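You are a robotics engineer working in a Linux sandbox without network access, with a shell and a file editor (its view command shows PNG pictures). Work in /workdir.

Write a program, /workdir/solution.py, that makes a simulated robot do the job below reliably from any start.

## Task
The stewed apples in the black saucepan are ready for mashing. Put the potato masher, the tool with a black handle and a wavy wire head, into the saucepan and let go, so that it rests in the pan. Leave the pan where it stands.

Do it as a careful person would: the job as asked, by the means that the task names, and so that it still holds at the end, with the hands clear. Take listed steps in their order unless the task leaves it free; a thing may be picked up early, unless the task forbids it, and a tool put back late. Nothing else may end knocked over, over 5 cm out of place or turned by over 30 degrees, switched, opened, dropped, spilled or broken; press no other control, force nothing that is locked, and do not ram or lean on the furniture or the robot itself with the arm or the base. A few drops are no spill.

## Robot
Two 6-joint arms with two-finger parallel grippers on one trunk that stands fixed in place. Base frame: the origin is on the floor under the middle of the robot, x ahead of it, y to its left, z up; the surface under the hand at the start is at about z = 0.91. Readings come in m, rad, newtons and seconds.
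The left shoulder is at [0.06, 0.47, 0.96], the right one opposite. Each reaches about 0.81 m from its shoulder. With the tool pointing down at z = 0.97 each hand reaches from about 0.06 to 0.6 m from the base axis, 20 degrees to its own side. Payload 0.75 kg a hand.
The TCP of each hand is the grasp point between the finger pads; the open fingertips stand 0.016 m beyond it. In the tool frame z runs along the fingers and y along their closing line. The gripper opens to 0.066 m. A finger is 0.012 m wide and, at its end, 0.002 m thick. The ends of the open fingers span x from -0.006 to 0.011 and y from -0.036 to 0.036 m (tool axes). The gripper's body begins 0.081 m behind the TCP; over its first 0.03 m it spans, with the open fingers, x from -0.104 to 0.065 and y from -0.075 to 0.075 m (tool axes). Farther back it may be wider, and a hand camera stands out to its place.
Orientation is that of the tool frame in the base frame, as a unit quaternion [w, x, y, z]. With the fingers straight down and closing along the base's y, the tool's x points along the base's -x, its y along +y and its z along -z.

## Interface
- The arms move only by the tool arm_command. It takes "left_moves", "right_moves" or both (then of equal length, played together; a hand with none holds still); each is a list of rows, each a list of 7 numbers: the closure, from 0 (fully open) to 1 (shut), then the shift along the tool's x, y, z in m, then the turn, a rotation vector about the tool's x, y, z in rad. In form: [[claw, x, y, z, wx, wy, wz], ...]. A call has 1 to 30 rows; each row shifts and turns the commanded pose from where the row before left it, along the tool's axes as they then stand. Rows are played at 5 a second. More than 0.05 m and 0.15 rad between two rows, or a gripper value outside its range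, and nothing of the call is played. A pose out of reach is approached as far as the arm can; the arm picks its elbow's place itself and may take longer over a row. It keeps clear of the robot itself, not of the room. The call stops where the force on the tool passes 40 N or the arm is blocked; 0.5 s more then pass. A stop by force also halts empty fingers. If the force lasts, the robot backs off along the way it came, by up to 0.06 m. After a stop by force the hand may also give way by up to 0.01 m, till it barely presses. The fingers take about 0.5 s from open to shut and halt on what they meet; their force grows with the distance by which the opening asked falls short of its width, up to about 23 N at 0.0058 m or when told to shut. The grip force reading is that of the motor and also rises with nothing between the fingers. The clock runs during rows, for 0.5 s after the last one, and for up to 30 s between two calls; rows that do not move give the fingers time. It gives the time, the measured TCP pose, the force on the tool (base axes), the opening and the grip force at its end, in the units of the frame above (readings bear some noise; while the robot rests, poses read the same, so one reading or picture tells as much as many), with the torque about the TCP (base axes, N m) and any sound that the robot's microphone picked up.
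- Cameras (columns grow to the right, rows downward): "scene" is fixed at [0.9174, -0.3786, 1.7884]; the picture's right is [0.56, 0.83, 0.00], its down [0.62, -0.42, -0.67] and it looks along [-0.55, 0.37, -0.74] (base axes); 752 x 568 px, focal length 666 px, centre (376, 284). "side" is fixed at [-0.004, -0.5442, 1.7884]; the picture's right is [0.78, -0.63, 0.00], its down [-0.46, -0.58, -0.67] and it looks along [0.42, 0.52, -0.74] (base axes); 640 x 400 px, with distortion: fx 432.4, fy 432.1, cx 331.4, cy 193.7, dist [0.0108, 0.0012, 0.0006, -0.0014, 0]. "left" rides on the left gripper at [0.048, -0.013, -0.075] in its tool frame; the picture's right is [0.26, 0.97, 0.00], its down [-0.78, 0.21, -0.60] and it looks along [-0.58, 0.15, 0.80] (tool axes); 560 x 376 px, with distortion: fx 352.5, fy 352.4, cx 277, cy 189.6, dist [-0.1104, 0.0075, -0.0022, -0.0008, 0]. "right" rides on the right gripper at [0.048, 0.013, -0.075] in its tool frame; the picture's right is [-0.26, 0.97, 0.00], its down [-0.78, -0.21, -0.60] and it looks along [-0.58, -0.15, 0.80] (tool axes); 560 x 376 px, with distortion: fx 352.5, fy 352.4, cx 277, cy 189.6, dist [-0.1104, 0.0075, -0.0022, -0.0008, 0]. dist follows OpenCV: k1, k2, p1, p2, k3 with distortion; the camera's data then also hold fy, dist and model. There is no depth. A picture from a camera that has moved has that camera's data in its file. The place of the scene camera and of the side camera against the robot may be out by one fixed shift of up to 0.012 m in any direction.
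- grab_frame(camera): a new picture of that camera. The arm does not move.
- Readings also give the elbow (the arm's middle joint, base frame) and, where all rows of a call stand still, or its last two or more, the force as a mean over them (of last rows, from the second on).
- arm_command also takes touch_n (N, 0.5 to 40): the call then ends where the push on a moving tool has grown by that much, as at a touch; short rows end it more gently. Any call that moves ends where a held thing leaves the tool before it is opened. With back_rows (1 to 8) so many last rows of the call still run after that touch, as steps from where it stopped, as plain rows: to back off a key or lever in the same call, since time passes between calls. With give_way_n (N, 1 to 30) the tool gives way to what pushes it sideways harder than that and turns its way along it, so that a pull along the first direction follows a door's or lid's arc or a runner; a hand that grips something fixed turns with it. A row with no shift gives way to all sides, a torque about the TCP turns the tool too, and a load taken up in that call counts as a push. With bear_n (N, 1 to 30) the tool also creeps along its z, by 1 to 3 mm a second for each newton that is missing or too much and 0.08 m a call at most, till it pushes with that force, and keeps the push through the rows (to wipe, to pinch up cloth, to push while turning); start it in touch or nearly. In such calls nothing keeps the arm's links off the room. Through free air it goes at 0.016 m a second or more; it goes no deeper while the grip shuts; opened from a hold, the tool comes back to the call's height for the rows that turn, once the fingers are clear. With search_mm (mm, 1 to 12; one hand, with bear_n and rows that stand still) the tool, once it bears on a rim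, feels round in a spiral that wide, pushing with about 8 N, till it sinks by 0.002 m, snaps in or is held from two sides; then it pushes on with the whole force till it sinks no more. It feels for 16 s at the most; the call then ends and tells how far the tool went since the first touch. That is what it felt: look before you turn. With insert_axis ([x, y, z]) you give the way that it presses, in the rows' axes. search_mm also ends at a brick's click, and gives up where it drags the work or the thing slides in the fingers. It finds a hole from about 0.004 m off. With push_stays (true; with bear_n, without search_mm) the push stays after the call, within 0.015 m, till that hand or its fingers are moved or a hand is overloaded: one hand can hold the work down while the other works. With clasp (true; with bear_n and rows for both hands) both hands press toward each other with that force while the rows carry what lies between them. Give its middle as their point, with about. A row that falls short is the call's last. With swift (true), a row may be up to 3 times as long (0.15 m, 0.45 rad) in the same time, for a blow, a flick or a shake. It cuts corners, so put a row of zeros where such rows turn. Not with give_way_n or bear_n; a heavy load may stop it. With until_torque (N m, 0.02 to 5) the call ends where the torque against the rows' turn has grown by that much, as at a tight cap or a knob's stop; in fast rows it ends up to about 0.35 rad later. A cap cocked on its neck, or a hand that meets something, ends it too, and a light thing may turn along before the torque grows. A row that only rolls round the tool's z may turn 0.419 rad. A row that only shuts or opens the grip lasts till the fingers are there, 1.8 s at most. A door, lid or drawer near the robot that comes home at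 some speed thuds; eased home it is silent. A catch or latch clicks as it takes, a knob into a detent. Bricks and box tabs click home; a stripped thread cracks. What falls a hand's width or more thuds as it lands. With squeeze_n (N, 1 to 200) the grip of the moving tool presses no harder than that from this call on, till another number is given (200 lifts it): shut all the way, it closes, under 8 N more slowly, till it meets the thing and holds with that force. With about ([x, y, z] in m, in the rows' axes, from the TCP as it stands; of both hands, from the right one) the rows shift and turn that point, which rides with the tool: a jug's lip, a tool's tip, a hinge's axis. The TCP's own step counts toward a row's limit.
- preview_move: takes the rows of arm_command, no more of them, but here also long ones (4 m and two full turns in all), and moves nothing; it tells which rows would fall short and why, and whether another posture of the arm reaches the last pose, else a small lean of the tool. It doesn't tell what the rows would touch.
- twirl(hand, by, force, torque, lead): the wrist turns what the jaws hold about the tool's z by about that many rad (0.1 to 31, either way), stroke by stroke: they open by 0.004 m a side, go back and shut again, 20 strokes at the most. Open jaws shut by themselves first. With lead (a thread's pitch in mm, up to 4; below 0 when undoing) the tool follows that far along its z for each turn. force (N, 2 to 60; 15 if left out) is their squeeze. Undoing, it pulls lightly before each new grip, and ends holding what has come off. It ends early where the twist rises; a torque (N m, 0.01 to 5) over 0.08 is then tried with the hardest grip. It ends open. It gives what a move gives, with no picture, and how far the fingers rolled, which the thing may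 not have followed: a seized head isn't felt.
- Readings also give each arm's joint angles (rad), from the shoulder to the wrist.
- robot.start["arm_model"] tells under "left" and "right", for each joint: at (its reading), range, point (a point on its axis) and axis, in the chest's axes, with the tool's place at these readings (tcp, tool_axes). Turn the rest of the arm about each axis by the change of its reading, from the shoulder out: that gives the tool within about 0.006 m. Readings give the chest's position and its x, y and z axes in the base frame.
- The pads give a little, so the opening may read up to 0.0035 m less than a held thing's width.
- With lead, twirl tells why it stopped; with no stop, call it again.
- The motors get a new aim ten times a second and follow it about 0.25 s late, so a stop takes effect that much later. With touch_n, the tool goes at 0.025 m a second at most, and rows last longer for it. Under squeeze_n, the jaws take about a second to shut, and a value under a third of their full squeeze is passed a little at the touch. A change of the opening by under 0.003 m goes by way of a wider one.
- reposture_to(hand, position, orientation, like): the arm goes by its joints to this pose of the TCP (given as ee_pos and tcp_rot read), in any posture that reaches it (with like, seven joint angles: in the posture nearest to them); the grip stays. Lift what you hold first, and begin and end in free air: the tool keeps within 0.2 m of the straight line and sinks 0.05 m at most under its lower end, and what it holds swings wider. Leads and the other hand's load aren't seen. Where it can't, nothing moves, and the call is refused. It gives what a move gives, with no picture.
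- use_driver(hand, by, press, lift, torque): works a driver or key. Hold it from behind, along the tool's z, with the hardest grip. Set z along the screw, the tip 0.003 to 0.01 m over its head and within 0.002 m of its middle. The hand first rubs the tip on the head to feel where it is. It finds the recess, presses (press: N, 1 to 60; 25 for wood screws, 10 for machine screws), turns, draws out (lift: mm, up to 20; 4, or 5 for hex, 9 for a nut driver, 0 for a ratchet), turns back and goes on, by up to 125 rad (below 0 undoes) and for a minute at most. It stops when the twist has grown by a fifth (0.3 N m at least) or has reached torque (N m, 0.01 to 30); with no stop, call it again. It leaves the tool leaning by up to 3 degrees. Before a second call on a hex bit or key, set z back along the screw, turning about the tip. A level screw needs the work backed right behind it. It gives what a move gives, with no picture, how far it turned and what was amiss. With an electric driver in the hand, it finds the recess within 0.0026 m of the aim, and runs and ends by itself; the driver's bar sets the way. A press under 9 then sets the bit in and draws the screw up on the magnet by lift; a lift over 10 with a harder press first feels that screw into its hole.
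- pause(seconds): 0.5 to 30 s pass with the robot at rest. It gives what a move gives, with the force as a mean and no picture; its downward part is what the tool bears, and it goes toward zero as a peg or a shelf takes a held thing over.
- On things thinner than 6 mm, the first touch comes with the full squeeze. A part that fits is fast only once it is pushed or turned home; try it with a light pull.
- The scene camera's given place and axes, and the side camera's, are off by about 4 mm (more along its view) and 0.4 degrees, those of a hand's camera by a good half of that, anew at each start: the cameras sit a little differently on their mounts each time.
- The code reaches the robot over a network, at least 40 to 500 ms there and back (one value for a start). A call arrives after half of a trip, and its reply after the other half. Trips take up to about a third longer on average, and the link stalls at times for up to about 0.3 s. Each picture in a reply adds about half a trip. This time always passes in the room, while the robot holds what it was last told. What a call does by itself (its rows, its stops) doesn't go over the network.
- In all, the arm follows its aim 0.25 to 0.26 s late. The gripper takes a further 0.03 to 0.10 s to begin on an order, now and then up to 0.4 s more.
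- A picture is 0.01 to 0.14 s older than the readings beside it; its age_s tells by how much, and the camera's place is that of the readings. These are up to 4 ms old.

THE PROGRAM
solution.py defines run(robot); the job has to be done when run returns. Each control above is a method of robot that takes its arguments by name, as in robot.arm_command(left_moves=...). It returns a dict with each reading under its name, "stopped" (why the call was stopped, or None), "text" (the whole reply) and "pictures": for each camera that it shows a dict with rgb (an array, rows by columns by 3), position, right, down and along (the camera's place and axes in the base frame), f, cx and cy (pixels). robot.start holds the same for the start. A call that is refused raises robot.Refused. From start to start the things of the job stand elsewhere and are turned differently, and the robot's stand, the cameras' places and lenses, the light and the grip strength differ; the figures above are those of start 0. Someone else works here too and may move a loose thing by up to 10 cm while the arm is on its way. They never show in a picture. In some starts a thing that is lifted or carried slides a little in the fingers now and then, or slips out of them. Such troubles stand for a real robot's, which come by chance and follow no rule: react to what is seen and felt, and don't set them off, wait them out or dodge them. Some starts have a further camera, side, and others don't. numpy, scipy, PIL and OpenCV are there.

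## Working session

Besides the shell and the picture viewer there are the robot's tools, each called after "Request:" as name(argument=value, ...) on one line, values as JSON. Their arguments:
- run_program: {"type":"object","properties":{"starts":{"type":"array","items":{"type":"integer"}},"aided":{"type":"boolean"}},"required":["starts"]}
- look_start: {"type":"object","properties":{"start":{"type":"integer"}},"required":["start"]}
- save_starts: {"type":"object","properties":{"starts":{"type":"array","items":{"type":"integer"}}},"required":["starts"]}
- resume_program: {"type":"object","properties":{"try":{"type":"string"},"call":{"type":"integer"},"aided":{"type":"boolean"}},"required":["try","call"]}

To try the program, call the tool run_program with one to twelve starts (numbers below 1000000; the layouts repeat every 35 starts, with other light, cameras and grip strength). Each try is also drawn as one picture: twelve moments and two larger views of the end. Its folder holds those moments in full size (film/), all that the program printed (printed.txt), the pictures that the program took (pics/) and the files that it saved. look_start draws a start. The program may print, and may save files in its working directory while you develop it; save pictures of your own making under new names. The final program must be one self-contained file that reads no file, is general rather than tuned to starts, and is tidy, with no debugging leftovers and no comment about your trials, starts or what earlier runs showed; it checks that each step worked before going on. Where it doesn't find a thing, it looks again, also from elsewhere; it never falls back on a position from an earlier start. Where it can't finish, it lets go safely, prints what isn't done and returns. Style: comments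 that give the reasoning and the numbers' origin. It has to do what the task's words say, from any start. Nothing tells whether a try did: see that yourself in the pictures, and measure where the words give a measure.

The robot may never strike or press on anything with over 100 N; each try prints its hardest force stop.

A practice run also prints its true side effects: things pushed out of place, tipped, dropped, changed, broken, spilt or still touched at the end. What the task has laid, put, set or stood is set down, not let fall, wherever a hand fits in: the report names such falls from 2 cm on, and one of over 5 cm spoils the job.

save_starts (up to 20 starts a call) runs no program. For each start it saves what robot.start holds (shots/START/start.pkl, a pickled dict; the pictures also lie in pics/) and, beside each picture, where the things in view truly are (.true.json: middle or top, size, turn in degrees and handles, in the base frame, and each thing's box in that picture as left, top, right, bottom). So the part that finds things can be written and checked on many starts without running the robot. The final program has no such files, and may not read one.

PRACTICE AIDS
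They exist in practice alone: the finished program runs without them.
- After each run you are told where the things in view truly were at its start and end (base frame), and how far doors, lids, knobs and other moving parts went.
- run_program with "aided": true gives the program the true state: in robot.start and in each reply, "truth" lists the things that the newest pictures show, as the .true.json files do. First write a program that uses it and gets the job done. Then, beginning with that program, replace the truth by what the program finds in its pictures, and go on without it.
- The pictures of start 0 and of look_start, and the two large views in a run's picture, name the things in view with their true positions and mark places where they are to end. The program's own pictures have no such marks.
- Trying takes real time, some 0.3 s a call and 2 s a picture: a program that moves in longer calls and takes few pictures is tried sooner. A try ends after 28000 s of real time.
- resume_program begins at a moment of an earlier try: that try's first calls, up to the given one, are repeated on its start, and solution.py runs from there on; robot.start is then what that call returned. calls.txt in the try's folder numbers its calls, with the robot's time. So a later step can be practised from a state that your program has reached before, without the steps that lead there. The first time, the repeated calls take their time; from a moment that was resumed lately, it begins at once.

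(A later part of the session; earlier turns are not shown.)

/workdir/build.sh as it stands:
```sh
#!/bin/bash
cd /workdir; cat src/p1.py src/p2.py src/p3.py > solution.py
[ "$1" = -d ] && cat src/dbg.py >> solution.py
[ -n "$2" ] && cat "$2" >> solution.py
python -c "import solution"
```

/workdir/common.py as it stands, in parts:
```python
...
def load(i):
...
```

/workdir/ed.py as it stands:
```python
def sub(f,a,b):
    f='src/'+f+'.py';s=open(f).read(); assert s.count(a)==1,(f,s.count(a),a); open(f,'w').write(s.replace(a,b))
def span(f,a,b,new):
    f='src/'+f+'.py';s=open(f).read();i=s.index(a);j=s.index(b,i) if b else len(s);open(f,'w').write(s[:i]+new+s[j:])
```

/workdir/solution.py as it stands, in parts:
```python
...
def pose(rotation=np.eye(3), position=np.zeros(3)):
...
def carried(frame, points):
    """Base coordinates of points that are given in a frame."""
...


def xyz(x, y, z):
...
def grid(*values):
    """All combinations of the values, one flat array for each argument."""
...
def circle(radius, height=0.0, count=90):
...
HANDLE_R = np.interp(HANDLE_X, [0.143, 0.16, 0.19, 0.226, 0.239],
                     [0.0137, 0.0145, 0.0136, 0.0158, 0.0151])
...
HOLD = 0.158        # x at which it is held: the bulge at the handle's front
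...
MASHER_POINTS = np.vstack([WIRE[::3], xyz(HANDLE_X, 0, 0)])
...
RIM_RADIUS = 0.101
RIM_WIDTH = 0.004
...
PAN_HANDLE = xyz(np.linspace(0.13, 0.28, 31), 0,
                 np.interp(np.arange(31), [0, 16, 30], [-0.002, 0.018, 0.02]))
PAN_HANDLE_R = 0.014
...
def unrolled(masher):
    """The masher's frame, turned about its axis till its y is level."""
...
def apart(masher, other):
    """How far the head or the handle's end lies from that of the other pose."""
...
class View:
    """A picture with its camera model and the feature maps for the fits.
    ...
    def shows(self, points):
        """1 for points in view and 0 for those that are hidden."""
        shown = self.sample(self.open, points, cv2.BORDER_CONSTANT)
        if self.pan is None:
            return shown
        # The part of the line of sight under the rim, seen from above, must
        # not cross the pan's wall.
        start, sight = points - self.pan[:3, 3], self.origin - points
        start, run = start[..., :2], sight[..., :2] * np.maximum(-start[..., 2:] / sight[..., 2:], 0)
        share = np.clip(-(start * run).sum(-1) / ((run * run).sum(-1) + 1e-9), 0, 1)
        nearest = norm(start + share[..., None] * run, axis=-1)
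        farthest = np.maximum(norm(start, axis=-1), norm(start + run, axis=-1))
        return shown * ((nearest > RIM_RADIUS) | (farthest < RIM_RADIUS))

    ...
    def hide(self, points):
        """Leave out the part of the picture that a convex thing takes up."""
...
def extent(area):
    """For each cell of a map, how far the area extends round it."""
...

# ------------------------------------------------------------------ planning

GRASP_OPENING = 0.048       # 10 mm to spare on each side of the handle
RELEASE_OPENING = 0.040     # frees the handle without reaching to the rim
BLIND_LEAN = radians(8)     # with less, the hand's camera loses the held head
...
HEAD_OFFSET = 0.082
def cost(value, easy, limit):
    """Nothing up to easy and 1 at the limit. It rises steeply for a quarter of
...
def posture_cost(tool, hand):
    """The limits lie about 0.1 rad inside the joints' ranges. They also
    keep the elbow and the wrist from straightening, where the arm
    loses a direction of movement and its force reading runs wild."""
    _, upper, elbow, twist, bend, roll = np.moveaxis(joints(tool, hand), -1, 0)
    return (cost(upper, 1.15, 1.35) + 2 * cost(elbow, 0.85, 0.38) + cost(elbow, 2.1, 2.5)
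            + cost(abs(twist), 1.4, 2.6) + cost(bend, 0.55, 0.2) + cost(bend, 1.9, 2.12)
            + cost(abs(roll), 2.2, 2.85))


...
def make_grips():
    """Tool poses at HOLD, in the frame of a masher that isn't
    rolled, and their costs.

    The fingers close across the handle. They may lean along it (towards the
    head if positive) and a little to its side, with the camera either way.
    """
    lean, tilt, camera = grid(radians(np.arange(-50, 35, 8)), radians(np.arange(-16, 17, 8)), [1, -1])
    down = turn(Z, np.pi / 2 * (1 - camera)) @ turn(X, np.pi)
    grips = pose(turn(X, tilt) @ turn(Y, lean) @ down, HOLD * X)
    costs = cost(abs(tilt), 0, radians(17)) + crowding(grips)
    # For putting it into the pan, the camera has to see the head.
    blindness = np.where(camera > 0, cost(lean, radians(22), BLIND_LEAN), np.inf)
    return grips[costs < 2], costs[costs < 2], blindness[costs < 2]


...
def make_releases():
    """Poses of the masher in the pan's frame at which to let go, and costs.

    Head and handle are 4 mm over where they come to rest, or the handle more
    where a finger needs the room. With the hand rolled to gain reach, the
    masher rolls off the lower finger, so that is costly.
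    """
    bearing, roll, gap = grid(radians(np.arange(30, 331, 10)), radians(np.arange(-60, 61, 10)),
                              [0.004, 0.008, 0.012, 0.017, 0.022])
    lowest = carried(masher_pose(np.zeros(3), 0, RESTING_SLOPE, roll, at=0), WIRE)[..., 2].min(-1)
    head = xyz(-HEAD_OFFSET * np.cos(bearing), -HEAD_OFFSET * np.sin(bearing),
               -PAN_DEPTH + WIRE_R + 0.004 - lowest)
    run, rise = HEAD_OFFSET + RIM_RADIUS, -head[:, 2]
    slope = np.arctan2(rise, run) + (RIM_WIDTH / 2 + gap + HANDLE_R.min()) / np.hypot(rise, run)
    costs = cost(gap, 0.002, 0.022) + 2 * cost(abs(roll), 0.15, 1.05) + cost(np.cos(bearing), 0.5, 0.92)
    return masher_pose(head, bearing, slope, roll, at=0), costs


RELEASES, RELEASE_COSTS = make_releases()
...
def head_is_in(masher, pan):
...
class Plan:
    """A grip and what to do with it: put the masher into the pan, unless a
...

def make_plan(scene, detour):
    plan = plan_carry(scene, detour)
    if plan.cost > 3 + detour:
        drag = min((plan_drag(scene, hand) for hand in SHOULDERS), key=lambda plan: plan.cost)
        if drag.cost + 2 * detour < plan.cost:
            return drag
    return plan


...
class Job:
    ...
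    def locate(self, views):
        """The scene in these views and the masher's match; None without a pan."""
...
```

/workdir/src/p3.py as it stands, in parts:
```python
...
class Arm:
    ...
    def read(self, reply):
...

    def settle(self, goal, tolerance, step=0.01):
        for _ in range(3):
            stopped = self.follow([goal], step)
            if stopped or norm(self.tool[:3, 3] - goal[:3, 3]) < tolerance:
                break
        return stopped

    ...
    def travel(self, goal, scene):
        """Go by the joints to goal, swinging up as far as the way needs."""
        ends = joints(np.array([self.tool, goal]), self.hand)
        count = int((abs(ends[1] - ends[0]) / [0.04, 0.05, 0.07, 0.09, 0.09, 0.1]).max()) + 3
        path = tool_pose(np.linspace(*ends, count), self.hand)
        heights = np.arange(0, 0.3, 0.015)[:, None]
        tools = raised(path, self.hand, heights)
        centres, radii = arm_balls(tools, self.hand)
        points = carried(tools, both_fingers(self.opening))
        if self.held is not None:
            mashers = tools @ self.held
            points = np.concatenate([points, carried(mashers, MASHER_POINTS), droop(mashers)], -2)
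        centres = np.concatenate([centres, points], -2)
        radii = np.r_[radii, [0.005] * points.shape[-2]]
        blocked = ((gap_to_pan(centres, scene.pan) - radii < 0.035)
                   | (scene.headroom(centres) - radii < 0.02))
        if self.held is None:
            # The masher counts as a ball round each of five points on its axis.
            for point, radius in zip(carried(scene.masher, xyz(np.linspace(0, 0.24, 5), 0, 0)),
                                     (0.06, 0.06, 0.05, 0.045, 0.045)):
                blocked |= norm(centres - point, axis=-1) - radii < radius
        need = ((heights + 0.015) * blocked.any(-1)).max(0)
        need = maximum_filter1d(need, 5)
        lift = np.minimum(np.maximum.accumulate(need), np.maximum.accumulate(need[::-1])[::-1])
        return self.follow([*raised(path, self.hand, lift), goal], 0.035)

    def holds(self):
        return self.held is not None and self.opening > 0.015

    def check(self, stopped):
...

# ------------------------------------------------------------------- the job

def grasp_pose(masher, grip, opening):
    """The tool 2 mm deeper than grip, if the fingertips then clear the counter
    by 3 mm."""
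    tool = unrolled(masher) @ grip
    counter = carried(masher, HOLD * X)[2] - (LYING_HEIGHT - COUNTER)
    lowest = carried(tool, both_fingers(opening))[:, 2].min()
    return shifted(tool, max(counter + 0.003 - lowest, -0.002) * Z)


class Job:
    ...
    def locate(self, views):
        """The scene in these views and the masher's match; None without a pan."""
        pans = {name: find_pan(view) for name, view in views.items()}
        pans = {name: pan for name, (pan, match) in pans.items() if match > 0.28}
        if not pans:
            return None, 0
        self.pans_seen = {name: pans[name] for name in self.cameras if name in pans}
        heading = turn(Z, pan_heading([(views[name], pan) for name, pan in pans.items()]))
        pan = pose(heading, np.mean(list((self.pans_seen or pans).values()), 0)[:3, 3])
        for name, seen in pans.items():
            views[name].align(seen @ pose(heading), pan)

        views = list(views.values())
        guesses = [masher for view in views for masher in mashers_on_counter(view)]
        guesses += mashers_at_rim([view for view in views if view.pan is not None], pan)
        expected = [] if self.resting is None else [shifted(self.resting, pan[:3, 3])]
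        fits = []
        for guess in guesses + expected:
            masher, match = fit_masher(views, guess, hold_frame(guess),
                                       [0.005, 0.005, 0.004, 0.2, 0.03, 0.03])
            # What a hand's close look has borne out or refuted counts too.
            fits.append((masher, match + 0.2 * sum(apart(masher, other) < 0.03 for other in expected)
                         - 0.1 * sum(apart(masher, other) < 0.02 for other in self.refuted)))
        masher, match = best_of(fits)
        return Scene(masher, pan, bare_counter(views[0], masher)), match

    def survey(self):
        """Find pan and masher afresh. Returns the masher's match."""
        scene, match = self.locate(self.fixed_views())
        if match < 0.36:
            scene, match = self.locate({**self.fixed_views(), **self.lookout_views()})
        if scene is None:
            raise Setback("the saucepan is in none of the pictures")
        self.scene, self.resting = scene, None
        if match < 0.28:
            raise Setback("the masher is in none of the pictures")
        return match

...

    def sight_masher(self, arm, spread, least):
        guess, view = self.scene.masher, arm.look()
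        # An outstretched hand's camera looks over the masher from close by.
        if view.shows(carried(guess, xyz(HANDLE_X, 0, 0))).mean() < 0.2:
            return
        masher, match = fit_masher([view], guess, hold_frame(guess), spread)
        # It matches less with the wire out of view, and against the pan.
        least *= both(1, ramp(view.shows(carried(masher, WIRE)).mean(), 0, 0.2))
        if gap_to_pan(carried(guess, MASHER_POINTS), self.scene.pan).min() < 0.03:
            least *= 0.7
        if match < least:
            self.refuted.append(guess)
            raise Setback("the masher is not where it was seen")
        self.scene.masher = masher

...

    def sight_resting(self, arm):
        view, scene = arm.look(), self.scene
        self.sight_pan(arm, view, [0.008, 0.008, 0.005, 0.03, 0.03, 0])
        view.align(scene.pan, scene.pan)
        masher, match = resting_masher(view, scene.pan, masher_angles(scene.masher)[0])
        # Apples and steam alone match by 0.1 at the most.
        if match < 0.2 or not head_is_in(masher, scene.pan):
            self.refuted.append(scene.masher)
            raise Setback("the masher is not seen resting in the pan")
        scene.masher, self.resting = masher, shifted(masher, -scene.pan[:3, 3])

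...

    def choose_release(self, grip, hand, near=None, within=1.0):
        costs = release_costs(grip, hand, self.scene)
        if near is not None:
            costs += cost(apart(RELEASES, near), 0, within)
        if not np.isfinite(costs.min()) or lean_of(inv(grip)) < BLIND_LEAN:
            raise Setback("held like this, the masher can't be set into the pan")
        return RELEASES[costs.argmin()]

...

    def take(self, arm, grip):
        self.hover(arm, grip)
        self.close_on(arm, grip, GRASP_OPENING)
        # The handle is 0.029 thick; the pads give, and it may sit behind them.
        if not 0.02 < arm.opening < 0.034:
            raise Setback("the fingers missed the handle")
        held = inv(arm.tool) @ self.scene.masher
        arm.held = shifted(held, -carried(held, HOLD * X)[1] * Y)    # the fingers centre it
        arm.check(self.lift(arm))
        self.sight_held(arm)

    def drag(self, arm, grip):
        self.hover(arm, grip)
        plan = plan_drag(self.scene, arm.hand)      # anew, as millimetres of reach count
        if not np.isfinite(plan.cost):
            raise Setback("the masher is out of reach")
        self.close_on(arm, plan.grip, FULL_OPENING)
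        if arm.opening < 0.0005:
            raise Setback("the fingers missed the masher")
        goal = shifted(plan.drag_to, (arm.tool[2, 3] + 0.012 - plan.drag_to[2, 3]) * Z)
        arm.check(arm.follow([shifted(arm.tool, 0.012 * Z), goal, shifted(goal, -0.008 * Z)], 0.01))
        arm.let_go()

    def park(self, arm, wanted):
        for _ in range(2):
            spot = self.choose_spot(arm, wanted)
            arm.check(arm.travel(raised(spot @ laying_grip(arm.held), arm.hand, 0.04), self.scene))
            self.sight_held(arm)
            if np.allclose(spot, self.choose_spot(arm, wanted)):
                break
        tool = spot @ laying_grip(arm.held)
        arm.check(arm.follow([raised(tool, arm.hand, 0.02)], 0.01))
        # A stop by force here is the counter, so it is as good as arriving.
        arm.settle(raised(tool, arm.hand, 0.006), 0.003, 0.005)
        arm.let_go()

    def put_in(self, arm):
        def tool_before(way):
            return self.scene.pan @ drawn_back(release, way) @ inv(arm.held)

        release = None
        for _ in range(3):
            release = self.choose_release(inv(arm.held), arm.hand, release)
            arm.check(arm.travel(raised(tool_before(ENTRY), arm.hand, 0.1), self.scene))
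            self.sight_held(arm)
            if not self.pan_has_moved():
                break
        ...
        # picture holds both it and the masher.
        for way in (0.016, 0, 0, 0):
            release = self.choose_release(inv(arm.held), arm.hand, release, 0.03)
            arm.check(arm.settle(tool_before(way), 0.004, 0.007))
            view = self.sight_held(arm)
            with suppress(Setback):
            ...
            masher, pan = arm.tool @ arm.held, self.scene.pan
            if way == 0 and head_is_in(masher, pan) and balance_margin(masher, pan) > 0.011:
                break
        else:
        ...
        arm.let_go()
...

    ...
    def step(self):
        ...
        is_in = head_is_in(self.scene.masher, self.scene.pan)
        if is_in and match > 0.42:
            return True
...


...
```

View /workdir/runs/021_start97/film.png

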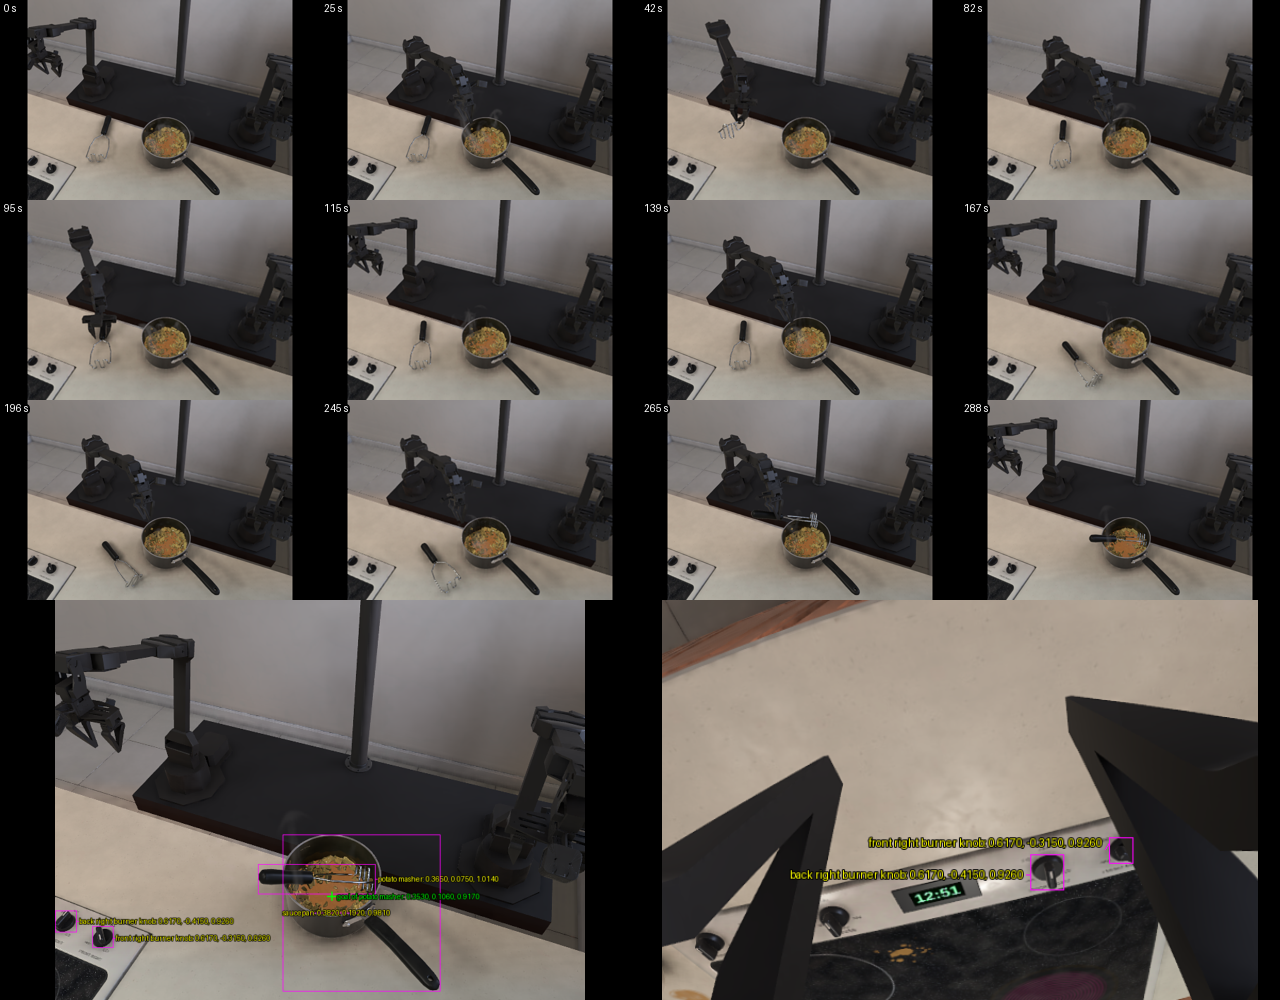

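```bash
cd /workdir; ./build.sh; wc -l solution.py; awk 'length>100{print FILENAME":"FNR": "length": "$0}' src/p1.py src/p2.py src/p3.py; python -m pyflakes solution.py 2>&1 | head; python - <<'E'
import ast,re,collections
s=open('solution.py').read();t=ast.parse(s)
names=set()
for n in ast.walk(t):
    if isinstance(n,(ast.FunctionDef,ast.ClassDef)): names.add(n.name)
    if isinstance(n,ast.Name) and isinstance(n.ctx,ast.Store): names.add(n.id)
    if isinstance(n,ast.Attribute) and isinstance(n.ctx,ast.Store): names.add(n.attr)
    if isinstance(n,ast.alias): names.add(n.asname or n.name)
c=collections.Counter(re.findall(r'\w+',s))
print([n for n in names if c[n]<2])
for f in ast.walk(t):
    if isinstance(f,ast.FunctionDef):
        used={n.id for n in ast.walk(f) if isinstance(n,ast.Name) and isinstance(n.ctx,ast.Load)}
        st={n.id for n in ast.walk(f) if isinstance(n,ast.Name) and isinstance(n.ctx,ast.Store)}|{a.arg for a in f.args.args}
        if st-used-{'_','self'}: print(f.name,st-used-{'_','self'})
E
grep -n -i -E "truth|debug|trial|start [0-9]|earlier|pickle|open\(" solution.py
```

```text
1414 solution.py
src/p1.py:205: 105:                 mount = xyz(*grid([0, 0.02], side * (opening / 2 + np.r_[0.012, 0.06]), [-0.033, -0.06]))
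src/p1.py:242: 105:         edges = np.dstack([dy * dy - dx * dx, -2 * dx * dy]) / (dx * dx + dy * dy + 0.03 ** 2)[..., None]
src/p1.py:276: 101:         start, run = start[..., :2], sight[..., :2] * np.maximum(-start[..., 2:] / sight[..., 2:], 0)
src/p1.py:288: 109:         self.hide(carried(pan, (PAN_HANDLE[:, None] + circle(PAN_HANDLE_R + 0.004, count=8)).reshape(-1, 3)))
src/p1.py:482: 105:     bearing, askew, roll = grid(heading + radians(np.arange(-32, 33, 2)), radians(np.arange(-12, 13, 3)),
src/p1.py:579: 101:     own = norm(cells[:, :, None, :2] - carried(masher, MASHER_POINTS)[:, :2], axis=-1).min(-1) < 0.04
src/p1.py:580: 103:     _, parts = cv2.connectedComponents((extent(plain & ~own) > 0.008).astype(np.uint8), connectivity=4)
src/p2.py:159: 102:     lean, tilt, camera = grid(radians(np.arange(-50, 35, 8)), radians(np.arange(-16, 17, 8)), [1, -1])
src/p2.py:201: 104:     costs = cost(gap, 0.002, 0.022) + 2 * cost(abs(roll), 0.15, 1.05) + cost(np.cos(bearing), 0.5, 0.92)
src/p2.py:334: 103:     return Plan(totals.min(), hand, inv(unrolled(scene.masher)) @ tool, drag_to=goals[totals.argmin()])
src/p3.py:224: 101:             fits.append((masher, match + 0.2 * sum(apart(masher, other) < 0.03 for other in expected)
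src/p3.py:322: 101:         tool = self.scene.pan @ self.choose_release(grip, arm.hand) @ grip @ pose(position=-0.04 * Z)
python3.13: No module named pyflakes
[]
393:    about the axes of frame. A cloud of trial poses is drawn together round
```

```bash
cd /workdir; export OMP_NUM_THREADS=1; python - <<'E'
from ed import *
# ---- p1
sub('p1','''                mount = xyz(*grid([0, 0.02], side * (opening / 2 + np.r_[0.012, 0.06]), [-0.033, -0.06]))
''','''                mount = xyz(*grid([0, 0.02], side * (opening / 2 + np.r_[0.012, 0.06]),
                                  [-0.033, -0.06]))
''')
sub('p1','''        edges = np.dstack([dy * dy - dx * dx, -2 * dx * dy]) / (dx * dx + dy * dy + 0.03 ** 2)[..., None]
''','''        strength = dx * dx + dy * dy + 0.03 ** 2        # the floor keeps grain out
        edges = np.dstack([dy * dy - dx * dx, -2 * dx * dy]) / strength[..., None]
''')
sub('p1','''        start, sight = points - self.pan[:3, 3], self.origin - points
        start, run = start[..., :2], sight[..., :2] * np.maximum(-start[..., 2:] / sight[..., 2:], 0)
        share = np.clip(-(start * run).sum(-1) / ((run * run).sum(-1) + 1e-9), 0, 1)
        nearest = norm(start + share[..., None] * run, axis=-1)
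        farthest = np.maximum(norm(start, axis=-1), norm(start + run, axis=-1))
''','''        local, sight = points - self.pan[:3, 3], self.origin - points
        start = local[..., :2]
        part = sight[..., :2] * np.maximum(-local[..., 2:] / sight[..., 2:], 0)
        share = np.clip(-(start * part).sum(-1) / ((part * part).sum(-1) + 1e-9), 0, 1)
        nearest = norm(start + share[..., None] * part, axis=-1)
        farthest = np.maximum(norm(start, axis=-1), norm(start + part, axis=-1))
''')
sub('p1','''        self.hide(carried(pan, (PAN_HANDLE[:, None] + circle(PAN_HANDLE_R + 0.004, count=8)).reshape(-1, 3)))
''','''        handle = PAN_HANDLE[:, None] + circle(PAN_HANDLE_R + 0.004, count=8)
        self.hide(carried(pan, handle.reshape(-1, 3)))
''')
sub('p1','''    bearing, askew, roll = grid(heading + radians(np.arange(-32, 33, 2)), radians(np.arange(-12, 13, 3)),
                                radians(np.arange(-90, 90, 15)))
''','''    bearing, askew, roll = grid(heading + radians(np.arange(-32, 33, 2)),
                                radians(np.arange(-12, 13, 3)), radians(np.arange(-90, 90, 15)))
''')
sub('p1','''    own = norm(cells[:, :, None, :2] - carried(masher, MASHER_POINTS)[:, :2], axis=-1).min(-1) < 0.04
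    _, parts = cv2.connectedComponents((extent(plain & ~own) > 0.008).astype(np.uint8), connectivity=4)
    # Strips under 0.11 wide, like the hob's panel, are not counter.
    wide = np.intersect1d(parts[extent(~own) < 0.03], parts[extent(plain & ~own) > 0.055])
    counter = np.isin(parts, [*wide, parts.flat[extent(plain & ~own).argmax()]]) & plain
''','''    footprint = carried(masher, MASHER_POINTS)[:, :2]
    own = norm(cells[:, :, None, :2] - footprint, axis=-1).min(-1) < 0.04
    room = extent(plain & ~own)
    _, parts = cv2.connectedComponents((room > 0.008).astype(np.uint8), connectivity=4)
    # Strips under 0.11 wide, like the hob's panel, are not counter.
    wide = np.intersect1d(parts[extent(~own) < 0.03], parts[room > 0.055])
    counter = np.isin(parts, [*wide, parts.flat[room.argmax()]]) & plain
''')
sub('p1','''    about the axes of frame. A cloud of trial poses is drawn together round
    its best members (the cross-entropy method), from blurred to sharp maps.''','''    about the axes of frame. A cloud of random poses is drawn together round
    its best members (the cross-entropy method), from blurred to sharp maps.''')
# ---- p2
sub('p2','''    lean, tilt, camera = grid(radians(np.arange(-50, 35, 8)), radians(np.arange(-16, 17, 8)), [1, -1])
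''','''    lean, tilt, camera = grid(radians(np.arange(-50, 35, 8)), radians(np.arange(-16, 17, 8)),
                              [1, -1])
''')
sub('p2','''    run, rise = HEAD_OFFSET + RIM_RADIUS, -head[:, 2]
    slope = np.arctan2(rise, run) + (RIM_WIDTH / 2 + gap + HANDLE_R.min()) / np.hypot(rise, run)
    costs = cost(gap, 0.002, 0.022) + 2 * cost(abs(roll), 0.15, 1.05) + cost(np.cos(bearing), 0.5, 0.92)
''','''    span, rise = HEAD_OFFSET + RIM_RADIUS, -head[:, 2]
    slope = np.arctan2(rise, span) + (RIM_WIDTH / 2 + gap + HANDLE_R.min()) / np.hypot(rise, span)
    costs = (cost(gap, 0.002, 0.022) + 2 * cost(abs(roll), 0.15, 1.05)
             + cost(np.cos(bearing), 0.5, 0.92))        # away from the pan's handle
''')
sub('p2','''    return Plan(totals.min(), hand, inv(unrolled(scene.masher)) @ tool, drag_to=goals[totals.argmin()])
''','''    return Plan(totals.min(), hand, inv(unrolled(scene.masher)) @ tool,
                drag_to=goals[totals.argmin()])
''')
sub('p2','''    """Tool poses at HOLD, in the frame of a masher that isn't
    rolled, and their costs.
''','''    """Tool poses at HOLD, in the frame of an unrolled masher, and their costs.
''')
sub('p2','''    """The limits lie about 0.1 rad inside the joints' ranges. They also
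    keep the elbow and the wrist from straightening, where the arm
    loses a direction of movement and its force reading runs wild."""''','''    """The limits lie about 0.1 rad inside the joints' ranges. They also keep
    the elbow and the wrist from straightening, where the arm loses a direction
    of movement and its force reading runs wild."""''')
sub('p2','''def make_plan(scene, detour):
    plan''','''def make_plan(scene, detour):
    """Carry the masher, unless that takes the arm close to several limits."""
    plan''')
sub('p2','''# ------------------------------------------------------------------ planning
''','''# ------------------------------------------------------------------ planning
# Gaps count as easy from 0.01 for the fingers, which the hand's camera guides,
# and from 0.04 for the rest of the arm, which may be 6 degrees off its reading.
''')
# ---- p3
sub('p3','''            fits.append((masher, match + 0.2 * sum(apart(masher, other) < 0.03 for other in expected)
                         - 0.1 * sum(apart(masher, other) < 0.02 for other in self.refuted)))
''','''            match += 0.2 * sum(apart(masher, other) < 0.03 for other in expected)
            match -= 0.1 * sum(apart(masher, other) < 0.02 for other in self.refuted)
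            fits.append((masher, match))
''')
sub('p3','''        tool = self.scene.pan @ self.choose_release(grip, arm.hand) @ grip @ pose(position=-0.04 * Z)
''','''        release = self.choose_release(grip, arm.hand)
        tool = self.scene.pan @ release @ grip @ pose(position=-0.04 * Z)
''')
sub('p3','''# ------------------------------------------------------------------- the job

''','''# ------------------------------------------------------------------- the job

# From afar, a masher in plain view matches by 0.45 or more, a half hidden one
# by less, and the hob's knobs and other dark things by up to 0.35.
POSSIBLE = 0.28     # worth a close look
LIKELY = 0.36       # no need to search from elsewhere
CERTAIN = 0.42


''')
sub('p3','''        if match < 0.36:''','''        if match < LIKELY:''')
sub('p3','''        if match < 0.28:''','''        if match < POSSIBLE:''')
sub('p3','''if match > 0.28}''','''if match > POSSIBLE}''')
sub('p3','''is_in and match > 0.42''','''is_in and match > CERTAIN''')
sub('p3','''    def settle(self, goal, tolerance, step=0.01):
''','''    def settle(self, goal, tolerance, step):
        """Go to goal, and again with the lags just learnt if that fell short."""
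''')
sub('p3','''        return self.held is not None and self.opening > 0.015
''','''        return self.held is not None and self.opening > 0.015       # half the handle
''')
sub('p3','''    def sight_masher(self, arm, spread, least):
''','''    def sight_masher(self, arm, spread, least):
        """Take the masher to be where this hand finds it."""
''')
sub('p3','''    def sight_resting(self, arm):
''','''    def sight_resting(self, arm):
        """Make sure from close by that the masher has stayed in the pan."""
''')
sub('p3','''    def choose_release(self, grip, hand, near=None, within=1.0):
''','''    def choose_release(self, grip, hand, near=None, within=1.0):
        """The best of RELEASES for this grip, or of those near a chosen one."""
''')
sub('p3','''    def take(self, arm, grip):
''','''    def take(self, arm, grip):
        """Grip the handle, lift it a little and see how it sits in the fingers."""
''')
sub('p3','''    def drag(self, arm, grip):
''','''    def drag(self, arm, grip):
        """Draw a masher that lies too far out to where it can be gripped."""
''')
sub('p3','''    def park(self, arm, wanted):
''','''    def park(self, arm, wanted):
        """Lay the masher on the counter, as near to wanted as the grip allows."""
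''')
sub('p3','''    def put_in(self, arm):
''','''    def put_in(self, arm):
        """Lower the head into the pan, slide it on to the far wall and let go."""
''')
sub('p3','''            if way == 0 and head_is_in(masher, pan) and balance''','''            # The picture gives the margin to within 0.01.
            if way == 0 and head_is_in(masher, pan) and balance''')
sub('p3','''        count = int((abs(ends[1] - ends[0]) / [0.04''','''        # Each joint's step moves the TCP by about 0.02 to 0.03.
        count = int((abs(ends[1] - ends[0]) / [0.04''')
sub('p3','''        need = ((heights + 0.015) * blocked.any(-1)).max(0)
''','''        # One arch over the highest blocked level along the way.
        need = ((heights + 0.015) * blocked.any(-1)).max(0)
''')
E
grep -n "settle(" src/p3.py; ./build.sh; awk 'length>100{print FNR": "length}' solution.py; python t4.py | md5sum; python t4.py | cut -c1-90 | head -5
```

```text
106:    def settle(self, goal, tolerance, step):
356:        if arm.settle(tool, 0.003, 0.005):      # a fingertip may have met the counter
357:            arm.settle(shifted(tool, 0.004 * Z), 0.003, 0.005)
405:        arm.settle(raised(tool, arm.hand, 0.006), 0.003, 0.005)
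430:            arm.check(arm.settle(tool_before(way), 0.004, 0.007))
378b301d2e86b851c9a2f1a5f472262e  -
100 2015
 0 e0.29 1.9s 1.76 r (-26 -0  1) park [ 0.35 -0.12]  105 -> 0.66 l ( 30 -0  1) rel 0.12 an
 1 e0.35 1.5s 1.35 r (-18 -0  1) park [ 0.43 -0.07]  120 -> 0.19 l ( 30 -0  1) rel 0.12 an
 2 e0.32 1.8s 2.58 r ( 22  0 -1) park [ 0.38 -0.12]  105 -> 1.08 l ( 30 -8  1) rel 0.26 an
 3 e0.30 1.7s 2.55 r (-42  0 -1) park [ 0.35 -0.12]  105 -> 0.66 l ( 30 -8  1) rel 0.20 an
```

```bash
cd /workdir; export OMP_NUM_THREADS=1; python - <<'E'
import pickle,numpy as np,types,sys
def mod(name,src):
    m=types.ModuleType(name);sys.modules[name]=m;exec(src,m.__dict__);return m
old=mod('old',open('runs/021_start80/solution.py').read().split('# ======================= DEBUG')[0]);new=mod('new',open('solution.py').read())
class R: pass
for i in (0,7,21):
    r=R();r.start=pickle.load(open(f'shots/{i}/start.pkl','rb'));o=[]
    for m in (old,new):
        j=m.Job(r);o.append(j.locate({n:m.View(r.start['pictures'][n]) for n in j.cameras}))
    print(o[0][1],o[1][1],abs(o[0][0].masher-o[1][0].masher).max(),abs(o[0][0].bare-o[1][0].bare).max())
E
tail -20 solution.py
```

```text
0.6338905096054077 0.6338905096054077 0.0 0.0
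0.623132586479187 0.623132586479187 0.0 0.0
0.5833786129951477 0.5833786129951477 0.0 0.0
            self.detours += 1
        else:
            self.measure_pan(arm, plan.grip)
            self.take(arm, plan.grip)
            self.put_in(arm)
        return False


def run(robot):
    job = Job(robot)
    for _ in range(14):     # two to four rounds do it if nothing goes wrong
        try:
            if job.step():
                print("Done: the masher rests in the saucepan.")
                return
        except (Setback, robot.Refused) as setback:
            print(f"Trying again: {setback}")
        for arm in job.arms.values():
            job.recover(arm)
    print("Not done: the masher was not seen resting in the saucepan. The hands are empty.")
```

Request:
run_program(starts=[3500,3537,3574,3611,3648,3685,3722,3759,3796,3833,3870,3907], aided=false)

```text
start 3500: the program ran to its end; ended at 82 s after 32 calls; force stops 0; side effects: none; picture: runs/022_start3500/film.png
truly, at the start (base frame, m): potato masher middle [0.414, -0.253, 0.939], turned 98.0 degrees; saucepan middle [0.411, 0.041, 0.981], turned -78.0 degrees; lid middle [0.6, 0.58, 1.002], turned 90.0 degrees; honey jar middle [0.6, 0.58, 0.958], turned 90.0 degrees; back right burner knob middle [0.617, -0.515, 0.926], turned to 0.0 degrees (shut 0.0, open 245.0); blender plug middle [0.63, 0.347, 0.978], turned 0.0 degrees; front right burner knob middle [0.617, -0.415, 0.926], turned to 230.0 degrees (shut 0.0, open 245.0)
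truly, at the end (base frame, m): potato masher middle [0.51, 0.019, 1.015], turned -136.0 degrees; saucepan middle [0.411, 0.041, 0.981], turned -78.0 degrees; lid middle [0.6, 0.58, 1.002], turned 90.0 degrees; honey jar middle [0.6, 0.58, 0.958], turned 90.0 degrees; blender plug middle [0.63, 0.347, 0.978], turned 0.0 degrees; back right burner knob middle [0.617, -0.515, 0.926], turned to 0.0 degrees (shut 0.0, open 245.0); front right burner knob middle [0.617, -0.415, 0.926], turned to 230.0 degrees (shut 0.0, open 245.0)
truly, parts that move: back right burner knob turns from 0 (shut) to 245 (open) degrees: 0 at the start, 0 to 0 on the way, 0 at the end; front right burner knob turns from 0 (shut) to 245 (open) degrees: 230 at the start, 230 to 230 on the way, 230 at the end; blender rotor turns from 0 (shut) to 360 (open) degrees: 0 at the start, 0 to 0 on the way, 0 at the end
Done: the masher rests in the saucepan.

start 3537: the program ran to its end; ended at 77 s after 32 calls; force stops 0; side effects: none; picture: runs/022_start3537/film.png
truly, at the start (base frame, m): potato masher middle [0.593, -0.186, 0.939], turned 65.0 degrees; saucepan middle [0.468, 0.067, 0.981], turned -84.0 degrees; lid middle [0.65, 0.63, 1.002], turned 90.0 degrees; blender plug middle [0.68, 0.397, 0.978], turned 0.0 degrees; back right burner knob middle [0.667, -0.465, 0.926], turned to 0.0 degrees (shut 0.0, open 245.0); honey jar middle [0.65, 0.63, 0.958], turned 90.0 degrees; front right burner knob middle [0.667, -0.365, 0.926], turned to 230.0 degrees (shut 0.0, open 245.0)
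truly, at the end (base frame, m): potato masher middle [0.565, 0.038, 1.015], turned -162.0 degrees; saucepan middle [0.468, 0.067, 0.981], turned -84.0 degrees; lid middle [0.65, 0.63, 1.002], turned 90.0 degrees; blender plug middle [0.68, 0.397, 0.978], turned 0.0 degrees; honey jar middle [0.65, 0.63, 0.958], turned 90.0 degrees; back right burner knob middle [0.667, -0.465, 0.926], turned to 0.0 degrees (shut 0.0, open 245.0)
truly, parts that move: back right burner knob turns from 0 (shut) to 245 (open) degrees: 0 at the start, 0 to 0 on the way, 0 at the end; front right burner knob turns from 0 (shut) to 245 (open) degrees: 230 at the start, 230 to 230 on the way, 230 at the end; blender rotor turns from 0 (shut) to 360 (open) degrees: 0 at the start, 0 to 0 on the way, 0 at the end
Done: the masher rests in the saucepan.

start 3574: the program ran to its end; ended at 125 s after 49 calls; force stops 0; side effects: none; picture: runs/022_start3574/film.png
truly, at the start (base frame, m): potato masher middle [0.565, -0.127, 0.939], turned -114.0 degrees; saucepan middle [0.59, 0.1, 0.981], turned 90.0 degrees; blender plug middle [0.63, 0.447, 0.978], turned 0.0 degrees; lid middle [0.6, 0.68, 1.002], turned 90.0 degrees; back right burner knob middle [0.617, -0.415, 0.926], turned to 0.0 degrees (shut 0.0, open 245.0); honey jar middle [0.6, 0.68, 0.958], turned 90.0 degrees; front right burner knob middle [0.617, -0.315, 0.926], turned to 230.0 degrees (shut 0.0, open 245.0)
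truly, at the end (base frame, m): potato masher middle [0.495, 0.142, 1.018], turned -4.0 degrees; saucepan middle [0.59, 0.1, 0.981], turned 90.0 degrees; blender plug middle [0.63, 0.447, 0.978], turned 0.0 degrees; lid middle [0.6, 0.68, 1.002], turned 90.0 degrees; back right burner knob middle [0.617, -0.415, 0.926], turned to 0.0 degrees (shut 0.0, open 245.0); honey jar middle [0.6, 0.68, 0.958], turned 90.0 degrees; front right burner knob middle [0.617, -0.315, 0.926], turned to 230.0 degrees (shut 0.0, open 245.0)
truly, parts that move: back right burner knob turns from 0 (shut) to 245 (open) degrees: 0 at the start, 0 to 0 on the way, 0 at the end; front right burner knob turns from 0 (shut) to 245 (open) degrees: 230 at the start, 230 to 230 on the way, 230 at the end; blender rotor turns from 0 (shut) to 360 (open) degrees: 0 at the start, 0 to 0 on the way, 0 at the end
Done: the masher rests in the saucepan.

start 3611: the program ran to its end; ended at 112 s after 45 calls; force stops 1, the hardest at 40 N; side effects: none; picture: runs/022_start3611/film.png
truly, at the start (base frame, m): potato masher middle [0.412, -0.117, 0.939], turned 81.0 degrees; saucepan middle [0.405, 0.093, 0.981], turned -87.0 degrees; blender plug middle [0.63, 0.447, 0.978], turned 0.0 degrees; lid middle [0.6, 0.68, 1.002], turned 90.0 degrees; back right burner knob middle [0.617, -0.415, 0.926], turned to 0.0 degrees (shut 0.0, open 245.0); honey jar middle [0.6, 0.68, 0.958], turned 90.0 degrees; front right burner knob middle [0.617, -0.315, 0.926], turned to 230.0 degrees (shut 0.0, open 245.0)
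truly, at the end (base frame, m): potato masher middle [0.471, 0.072, 1.013], turned 138.0 degrees; saucepan middle [0.405, 0.093, 0.981], turned -87.0 degrees; blender plug middle [0.63, 0.447, 0.978], turned 0.0 degrees; back right burner knob middle [0.617, -0.415, 0.926], turned to 0.0 degrees (shut 0.0, open 245.0); front right burner knob middle [0.617, -0.315, 0.926], turned to 230.0 degrees (shut 0.0, open 245.0)
truly, parts that move: back right burner knob turns from 0 (shut) to 245 (open) degrees: 0 at the start, 0 to 0 on the way, 0 at the end; front right burner knob turns from 0 (shut) to 245 (open) degrees: 230 at the start, 230 to 230 on the way, 230 at the end; blender rotor turns from 0 (shut) to 360 (open) degrees: 0 at the start, 0 to 0 on the way, 0 at the end
Trying again: stopped in row 1 (right hand): the force on the tool passed its limit at 40 N (the readings are from after the stop); the commanded pose is now the measured one
Done: the masher rests in the saucepan.

start 3648: the program ran to its end; ended at 80 s after 33 calls; force stops 1, the hardest at 48 N; side effects: none; picture: runs/022_start3648/film.png
truly, at the start (base frame, m): potato masher middle [0.418, -0.238, 0.939], turned 145.0 degrees; saucepan middle [0.404, 0.051, 0.981], turned -85.0 degrees; lid middle [0.6, 0.58, 1.002], turned 90.0 degrees; honey jar middle [0.6, 0.58, 0.958], turned 90.0 degrees; blender plug middle [0.63, 0.347, 0.978], turned 0.0 degrees; back right burner knob middle [0.617, -0.515, 0.926], turned to 0.0 degrees (shut 0.0, open 245.0); front right burner knob middle [0.617, -0.415, 0.926], turned to 230.0 degrees (shut 0.0, open 245.0)
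truly, at the end (base frame, m): potato masher middle [0.508, 0.019, 1.014], turned -132.0 degrees; saucepan middle [0.404, 0.051, 0.981], turned -84.0 degrees; lid middle [0.6, 0.58, 1.002], turned 90.0 degrees; honey jar middle [0.6, 0.58, 0.958], turned 90.0 degrees; blender plug middle [0.63, 0.347, 0.978], turned 0.0 degrees; back right burner knob middle [0.617, -0.515, 0.926], turned to 0.0 degrees (shut 0.0, open 245.0); front right burner knob middle [0.617, -0.415, 0.926], turned to 230.0 degrees (shut 0.0, open 245.0)
truly, parts that move: back right burner knob turns from 0 (shut) to 245 (open) degrees: 0 at the start, 0 to 0 on the way, 0 at the end; front right burner knob turns from 0 (shut) to 245 (open) degrees: 230 at the start, 230 to 230 on the way, 230 at the end; blender rotor turns from 0 (shut) to 360 (open) degrees: 0 at the start, 0 to 0 on the way, 0 at the end
Done: the masher rests in the saucepan.

start 3685: the program ran to its end; ended at 129 s after 50 calls; force stops 0; side effects: none; picture: runs/022_start3685/film.png
truly, at the start (base frame, m): potato masher middle [0.529, -0.134, 0.939], turned -94.0 degrees; saucepan middle [0.397, 0.182, 0.981], turned -173.0 degrees; blender plug middle [0.63, 0.447, 0.978], turned 0.0 degrees; back right burner knob middle [0.617, -0.415, 0.926], turned to 0.0 degrees (shut 0.0, open 245.0); lid middle [0.6, 0.68, 1.002], turned 90.0 degrees; front right burner knob middle [0.617, -0.315, 0.926], turned to 230.0 degrees (shut 0.0, open 245.0); honey jar middle [0.6, 0.68, 0.958], turned 90.0 degrees
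truly, at the end (base frame, m): potato masher middle [0.409, 0.057, 1.017], turned -143.0 degrees; saucepan middle [0.397, 0.182, 0.981], turned -173.0 degrees; blender plug middle [0.63, 0.447, 0.978], turned 0.0 degrees; lid middle [0.6, 0.68, 1.002], turned 90.0 degrees; back right burner knob middle [0.617, -0.415, 0.926], turned to 0.0 degrees (shut 0.0, open 245.0); honey jar middle [0.6, 0.68, 0.958], turned 90.0 degrees; front right burner knob middle [0.617, -0.315, 0.926], turned to 230.0 degrees (shut 0.0, open 245.0)
truly, parts that move: back right burner knob turns from 0 (shut) to 245 (open) degrees: 0 at the start, 0 to 0 on the way, 0 at the end; front right burner knob turns from 0 (shut) to 245 (open) degrees: 230 at the start, 230 to 230 on the way, 230 at the end; blender rotor turns from 0 (shut) to 360 (open) degrees: 0 at the start, 0 to 0 on the way, 0 at the end
Done: the masher rests in the saucepan.

start 3722: the program ran to its end; ended at 150 s after 54 calls; force stops 0; side effects: none; picture: runs/022_start3722/film.png
truly, at the start (base frame, m): potato masher middle [0.588, -0.214, 0.939], turned -101.0 degrees; saucepan middle [0.432, 0.111, 0.981], turned -179.0 degrees; lid middle [0.6, 0.58, 1.002], turned 90.0 degrees; honey jar middle [0.6, 0.58, 0.958], turned 90.0 degrees; blender plug middle [0.63, 0.347, 0.978], turned 0.0 degrees; back right burner knob middle [0.617, -0.515, 0.926], turned to 0.0 degrees (shut 0.0, open 245.0); front right burner knob middle [0.617, -0.415, 0.926], turned to 230.0 degrees (shut 0.0, open 245.0)
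truly, at the end (base frame, m): potato masher middle [0.416, -0.01, 1.014], turned -171.0 degrees; saucepan middle [0.432, 0.111, 0.981], turned -179.0 degrees; lid middle [0.6, 0.58, 1.002], turned 90.0 degrees; honey jar middle [0.6, 0.58, 0.958], turned 90.0 degrees; blender plug middle [0.63, 0.347, 0.978], turned 0.0 degrees; back right burner knob middle [0.617, -0.515, 0.926], turned to 0.0 degrees (shut 0.0, open 245.0); front right burner knob middle [0.617, -0.415, 0.926], turned to 230.0 degrees (shut 0.0, open 245.0)
truly, parts that move: back right burner knob turns from 0 (shut) to 245 (open) degrees: 0 at the start, 0 to 0 on the way, 0 at the end; front right burner knob turns from 0 (shut) to 245 (open) degrees: 230 at the start, 230 to 230 on the way, 230 at the end; blender rotor turns from 0 (shut) to 360 (open) degrees: 0 at the start, 0 to 0 on the way, 0 at the end
Done: the masher rests in the saucepan.

start 3759: the program ran to its end; ended at 80 s after 31 calls; force stops 0; side effects: none; picture: runs/022_start3759/film.png
truly, at the start (base frame, m): potato masher middle [0.384, -0.294, 0.939], turned 124.0 degrees; saucepan middle [0.417, 0.075, 0.981], turned -107.0 degrees; lid middle [0.6, 0.58, 1.002], turned 90.0 degrees; honey jar middle [0.6, 0.58, 0.958], turned 90.0 degrees; back right burner knob middle [0.617, -0.515, 0.926], turned to 0.0 degrees (shut 0.0, open 245.0); front right burner knob middle [0.617, -0.415, 0.926], turned to 230.0 degrees (shut 0.0, open 245.0); blender plug middle [0.63, 0.347, 0.978], turned 0.0 degrees
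truly, at the end (base frame, m): potato masher middle [0.516, 0.013, 1.019], turned -153.0 degrees; saucepan middle [0.417, 0.075, 0.981], turned -106.0 degrees; lid middle [0.6, 0.58, 1.002], turned 90.0 degrees; honey jar middle [0.6, 0.58, 0.958], turned 90.0 degrees; blender plug middle [0.63, 0.347, 0.978], turned 0.0 degrees; back right burner knob middle [0.617, -0.515, 0.926], turned to 0.0 degrees (shut 0.0, open 245.0); front right burner knob middle [0.617, -0.415, 0.926], turned to 230.0 degrees (shut 0.0, open 245.0)
truly, parts that move: back right burner knob turns from 0 (shut) to 245 (open) degrees: 0 at the start, 0 to 0 on the way, 0 at the end; front right burner knob turns from 0 (shut) to 245 (open) degrees: 230 at the start, 230 to 230 on the way, 230 at the end; blender rotor turns from 0 (shut) to 360 (open) degrees: 0 at the start, 0 to 0 on the way, 0 at the end
Done: the masher rests in the saucepan.

start 3796: the program ran to its end; ended at 132 s after 53 calls; force stops 0; side effects: none; picture: runs/022_start3796/film.png
truly, at the start (base frame, m): potato masher middle [0.627, -0.212, 0.939], turned -85.0 degrees; saucepan middle [0.409, 0.19, 0.981], turned -138.0 degrees; lid middle [0.6, 0.63, 1.002], turned 90.0 degrees; blender plug middle [0.63, 0.397, 0.978], turned 0.0 degrees; back right burner knob middle [0.617, -0.465, 0.926], turned to 0.0 degrees (shut 0.0, open 245.0); honey jar middle [0.6, 0.63, 0.958], turned 90.0 degrees; front right burner knob middle [0.617, -0.365, 0.926], turned to 230.0 degrees (shut 0.0, open 245.0)
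truly, at the end (base frame, m): potato masher middle [0.483, 0.141, 1.017], turned -45.0 degrees; saucepan middle [0.409, 0.19, 0.981], turned -138.0 degrees; lid middle [0.6, 0.63, 1.002], turned 90.0 degrees; blender plug middle [0.63, 0.397, 0.978], turned 0.0 degrees; honey jar middle [0.6, 0.63, 0.958], turned 90.0 degrees; back right burner knob middle [0.617, -0.465, 0.926], turned to 0.0 degrees (shut 0.0, open 245.0); front right burner knob middle [0.617, -0.365, 0.926], turned to 230.0 degrees (shut 0.0, open 245.0)
truly, parts that move: back right burner knob turns from 0 (shut) to 245 (open) degrees: 0 at the start, 0 to 0 on the way, 0 at the end; front right burner knob turns from 0 (shut) to 245 (open) degrees: 230 at the start, 230 to 230 on the way, 230 at the end
Done: the masher rests in the saucepan.

start 3833: the program ran to its end; ended at 285 s after 109 calls; force stops 2, the hardest at 40 N; side effects: none; picture: runs/022_start3833/film.png
truly, at the start (base frame, m): potato masher middle [0.619, -0.183, 0.939], turned -80.0 degrees; saucepan middle [0.309, 0.139, 0.981], turned -82.0 degrees; lid middle [0.6, 0.63, 1.002], turned 90.0 degrees; blender plug middle [0.63, 0.397, 0.978], turned 0.0 degrees; back right burner knob middle [0.617, -0.465, 0.926], turned to 0.0 degrees (shut 0.0, open 245.0); honey jar middle [0.6, 0.63, 0.958], turned 90.0 degrees; front right burner knob middle [0.617, -0.365, 0.926], turned to 230.0 degrees (shut 0.0, open 245.0)
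truly, at the end (base frame, m): potato masher middle [0.416, 0.112, 1.006], turned 45.0 degrees; saucepan middle [0.309, 0.139, 0.981], turned -82.0 degrees; lid middle [0.6, 0.63, 1.002], turned 90.0 degrees; blender plug middle [0.63, 0.397, 0.978], turned 0.0 degrees; back right burner knob middle [0.617, -0.465, 0.926], turned to 0.0 degrees (shut 0.0, open 245.0); honey jar middle [0.6, 0.63, 0.958], turned 90.0 degrees; front right burner knob middle [0.617, -0.365, 0.926], turned to 230.0 degrees (shut 0.0, open 245.0)
truly, parts that move: back right burner knob turns from 0 (shut) to 245 (open) degrees: 0 at the start, 0 to 0 on the way, 0 at the end; front right burner knob turns from 0 (shut) to 245 (open) degrees: 230 at the start, 230 to 230 on the way, 230 at the end; blender rotor turns from 0 (shut) to 360 (open) degrees: 0 at the start, 0 to 0 on the way, 0 at the end
Trying again: the masher slipped out of the fingers
Trying again: the masher slipped out of the fingers
Trying again: the masher slipped out of the fingers
Done: the masher rests in the saucepan.

start 3870: the program ran to its end; ended at 143 s after 52 calls; force stops 0; side effects: none; picture: runs/022_start3870/film.png
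truly, at the start (base frame, m): potato masher middle [0.614, -0.168, 0.939], turned -89.0 degrees; saucepan middle [0.399, 0.085, 0.981], turned -92.0 degrees; lid middle [0.6, 0.63, 1.002], turned 90.0 degrees; blender plug middle [0.63, 0.397, 0.978], turned 0.0 degrees; back right burner knob middle [0.617, -0.465, 0.926], turned to 0.0 degrees (shut 0.0, open 245.0); honey jar middle [0.6, 0.63, 0.958], turned 90.0 degrees; front right burner knob middle [0.617, -0.365, 0.926], turned to 230.0 degrees (shut 0.0, open 245.0)
truly, at the end (base frame, m): potato masher middle [0.5, 0.042, 1.015], turned -147.0 degrees; saucepan middle [0.399, 0.085, 0.981], turned -92.0 degrees; lid middle [0.6, 0.63, 1.002], turned 90.0 degrees; blender plug middle [0.63, 0.397, 0.978], turned 0.0 degrees; honey jar middle [0.6, 0.63, 0.958], turned 90.0 degrees; back right burner knob middle [0.617, -0.465, 0.926], turned to 0.0 degrees (shut 0.0, open 245.0); front right burner knob middle [0.617, -0.365, 0.926], turned to 230.0 degrees (shut 0.0, open 245.0)
truly, parts that move: back right burner knob turns from 0 (shut) to 245 (open) degrees: 0 at the start, 0 to 0 on the way, 0 at the end; front right burner knob turns from 0 (shut) to 245 (open) degrees: 230 at the start, 230 to 230 on the way, 230 at the end; blender rotor turns from 0 (shut) to 360 (open) degrees: 0 at the start, 0 to 0 on the way, 0 at the end
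Done: the masher rests in the saucepan.

start 3907: the program ran to its end; ended at 172 s after 61 calls; force stops 0; side effects: none; picture: runs/022_start3907/film.png
truly, at the start (base frame, m): potato masher middle [0.572, -0.135, 0.939], turned 67.0 degrees; saucepan middle [0.408, 0.142, 0.981], turned -83.0 degrees; lid middle [0.6, 0.63, 1.002], turned 90.0 degrees; blender plug middle [0.63, 0.397, 0.978], turned 0.0 degrees; back right burner knob middle [0.617, -0.465, 0.926], turned to 0.0 degrees (shut 0.0, open 245.0); honey jar middle [0.6, 0.63, 0.958], turned 90.0 degrees; front right burner knob middle [0.617, -0.365, 0.926], turned to 230.0 degrees (shut 0.0, open 245.0)
truly, at the end (base frame, m): potato masher middle [0.486, 0.169, 1.014], turned 17.0 degrees; saucepan middle [0.408, 0.142, 0.981], turned -83.0 degrees; lid middle [0.6, 0.63, 1.002], turned 90.0 degrees; blender plug middle [0.63, 0.397, 0.978], turned 0.0 degrees; honey jar middle [0.6, 0.63, 0.958], turned 90.0 degrees; back right burner knob middle [0.617, -0.465, 0.926], turned to 0.0 degrees (shut 0.0, open 245.0); front right burner knob middle [0.617, -0.365, 0.926], turned to 230.0 degrees (shut 0.0, open 245.0)
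truly, parts that move: back right burner knob turns from 0 (shut) to 245 (open) degrees: 0 at the start, 0 to 0 on the way, 0 at the end; front right burner knob turns from 0 (shut) to 245 (open) degrees: 230 at the start, 230 to 230 on the way, 230 at the end; blender rotor turns from 0 (shut) to 360 (open) degrees: 0 at the start, 0 to 0 on the way, 0 at the end
Trying again: the masher is not where it was seen
Done: the masher rests in the saucepan.
```

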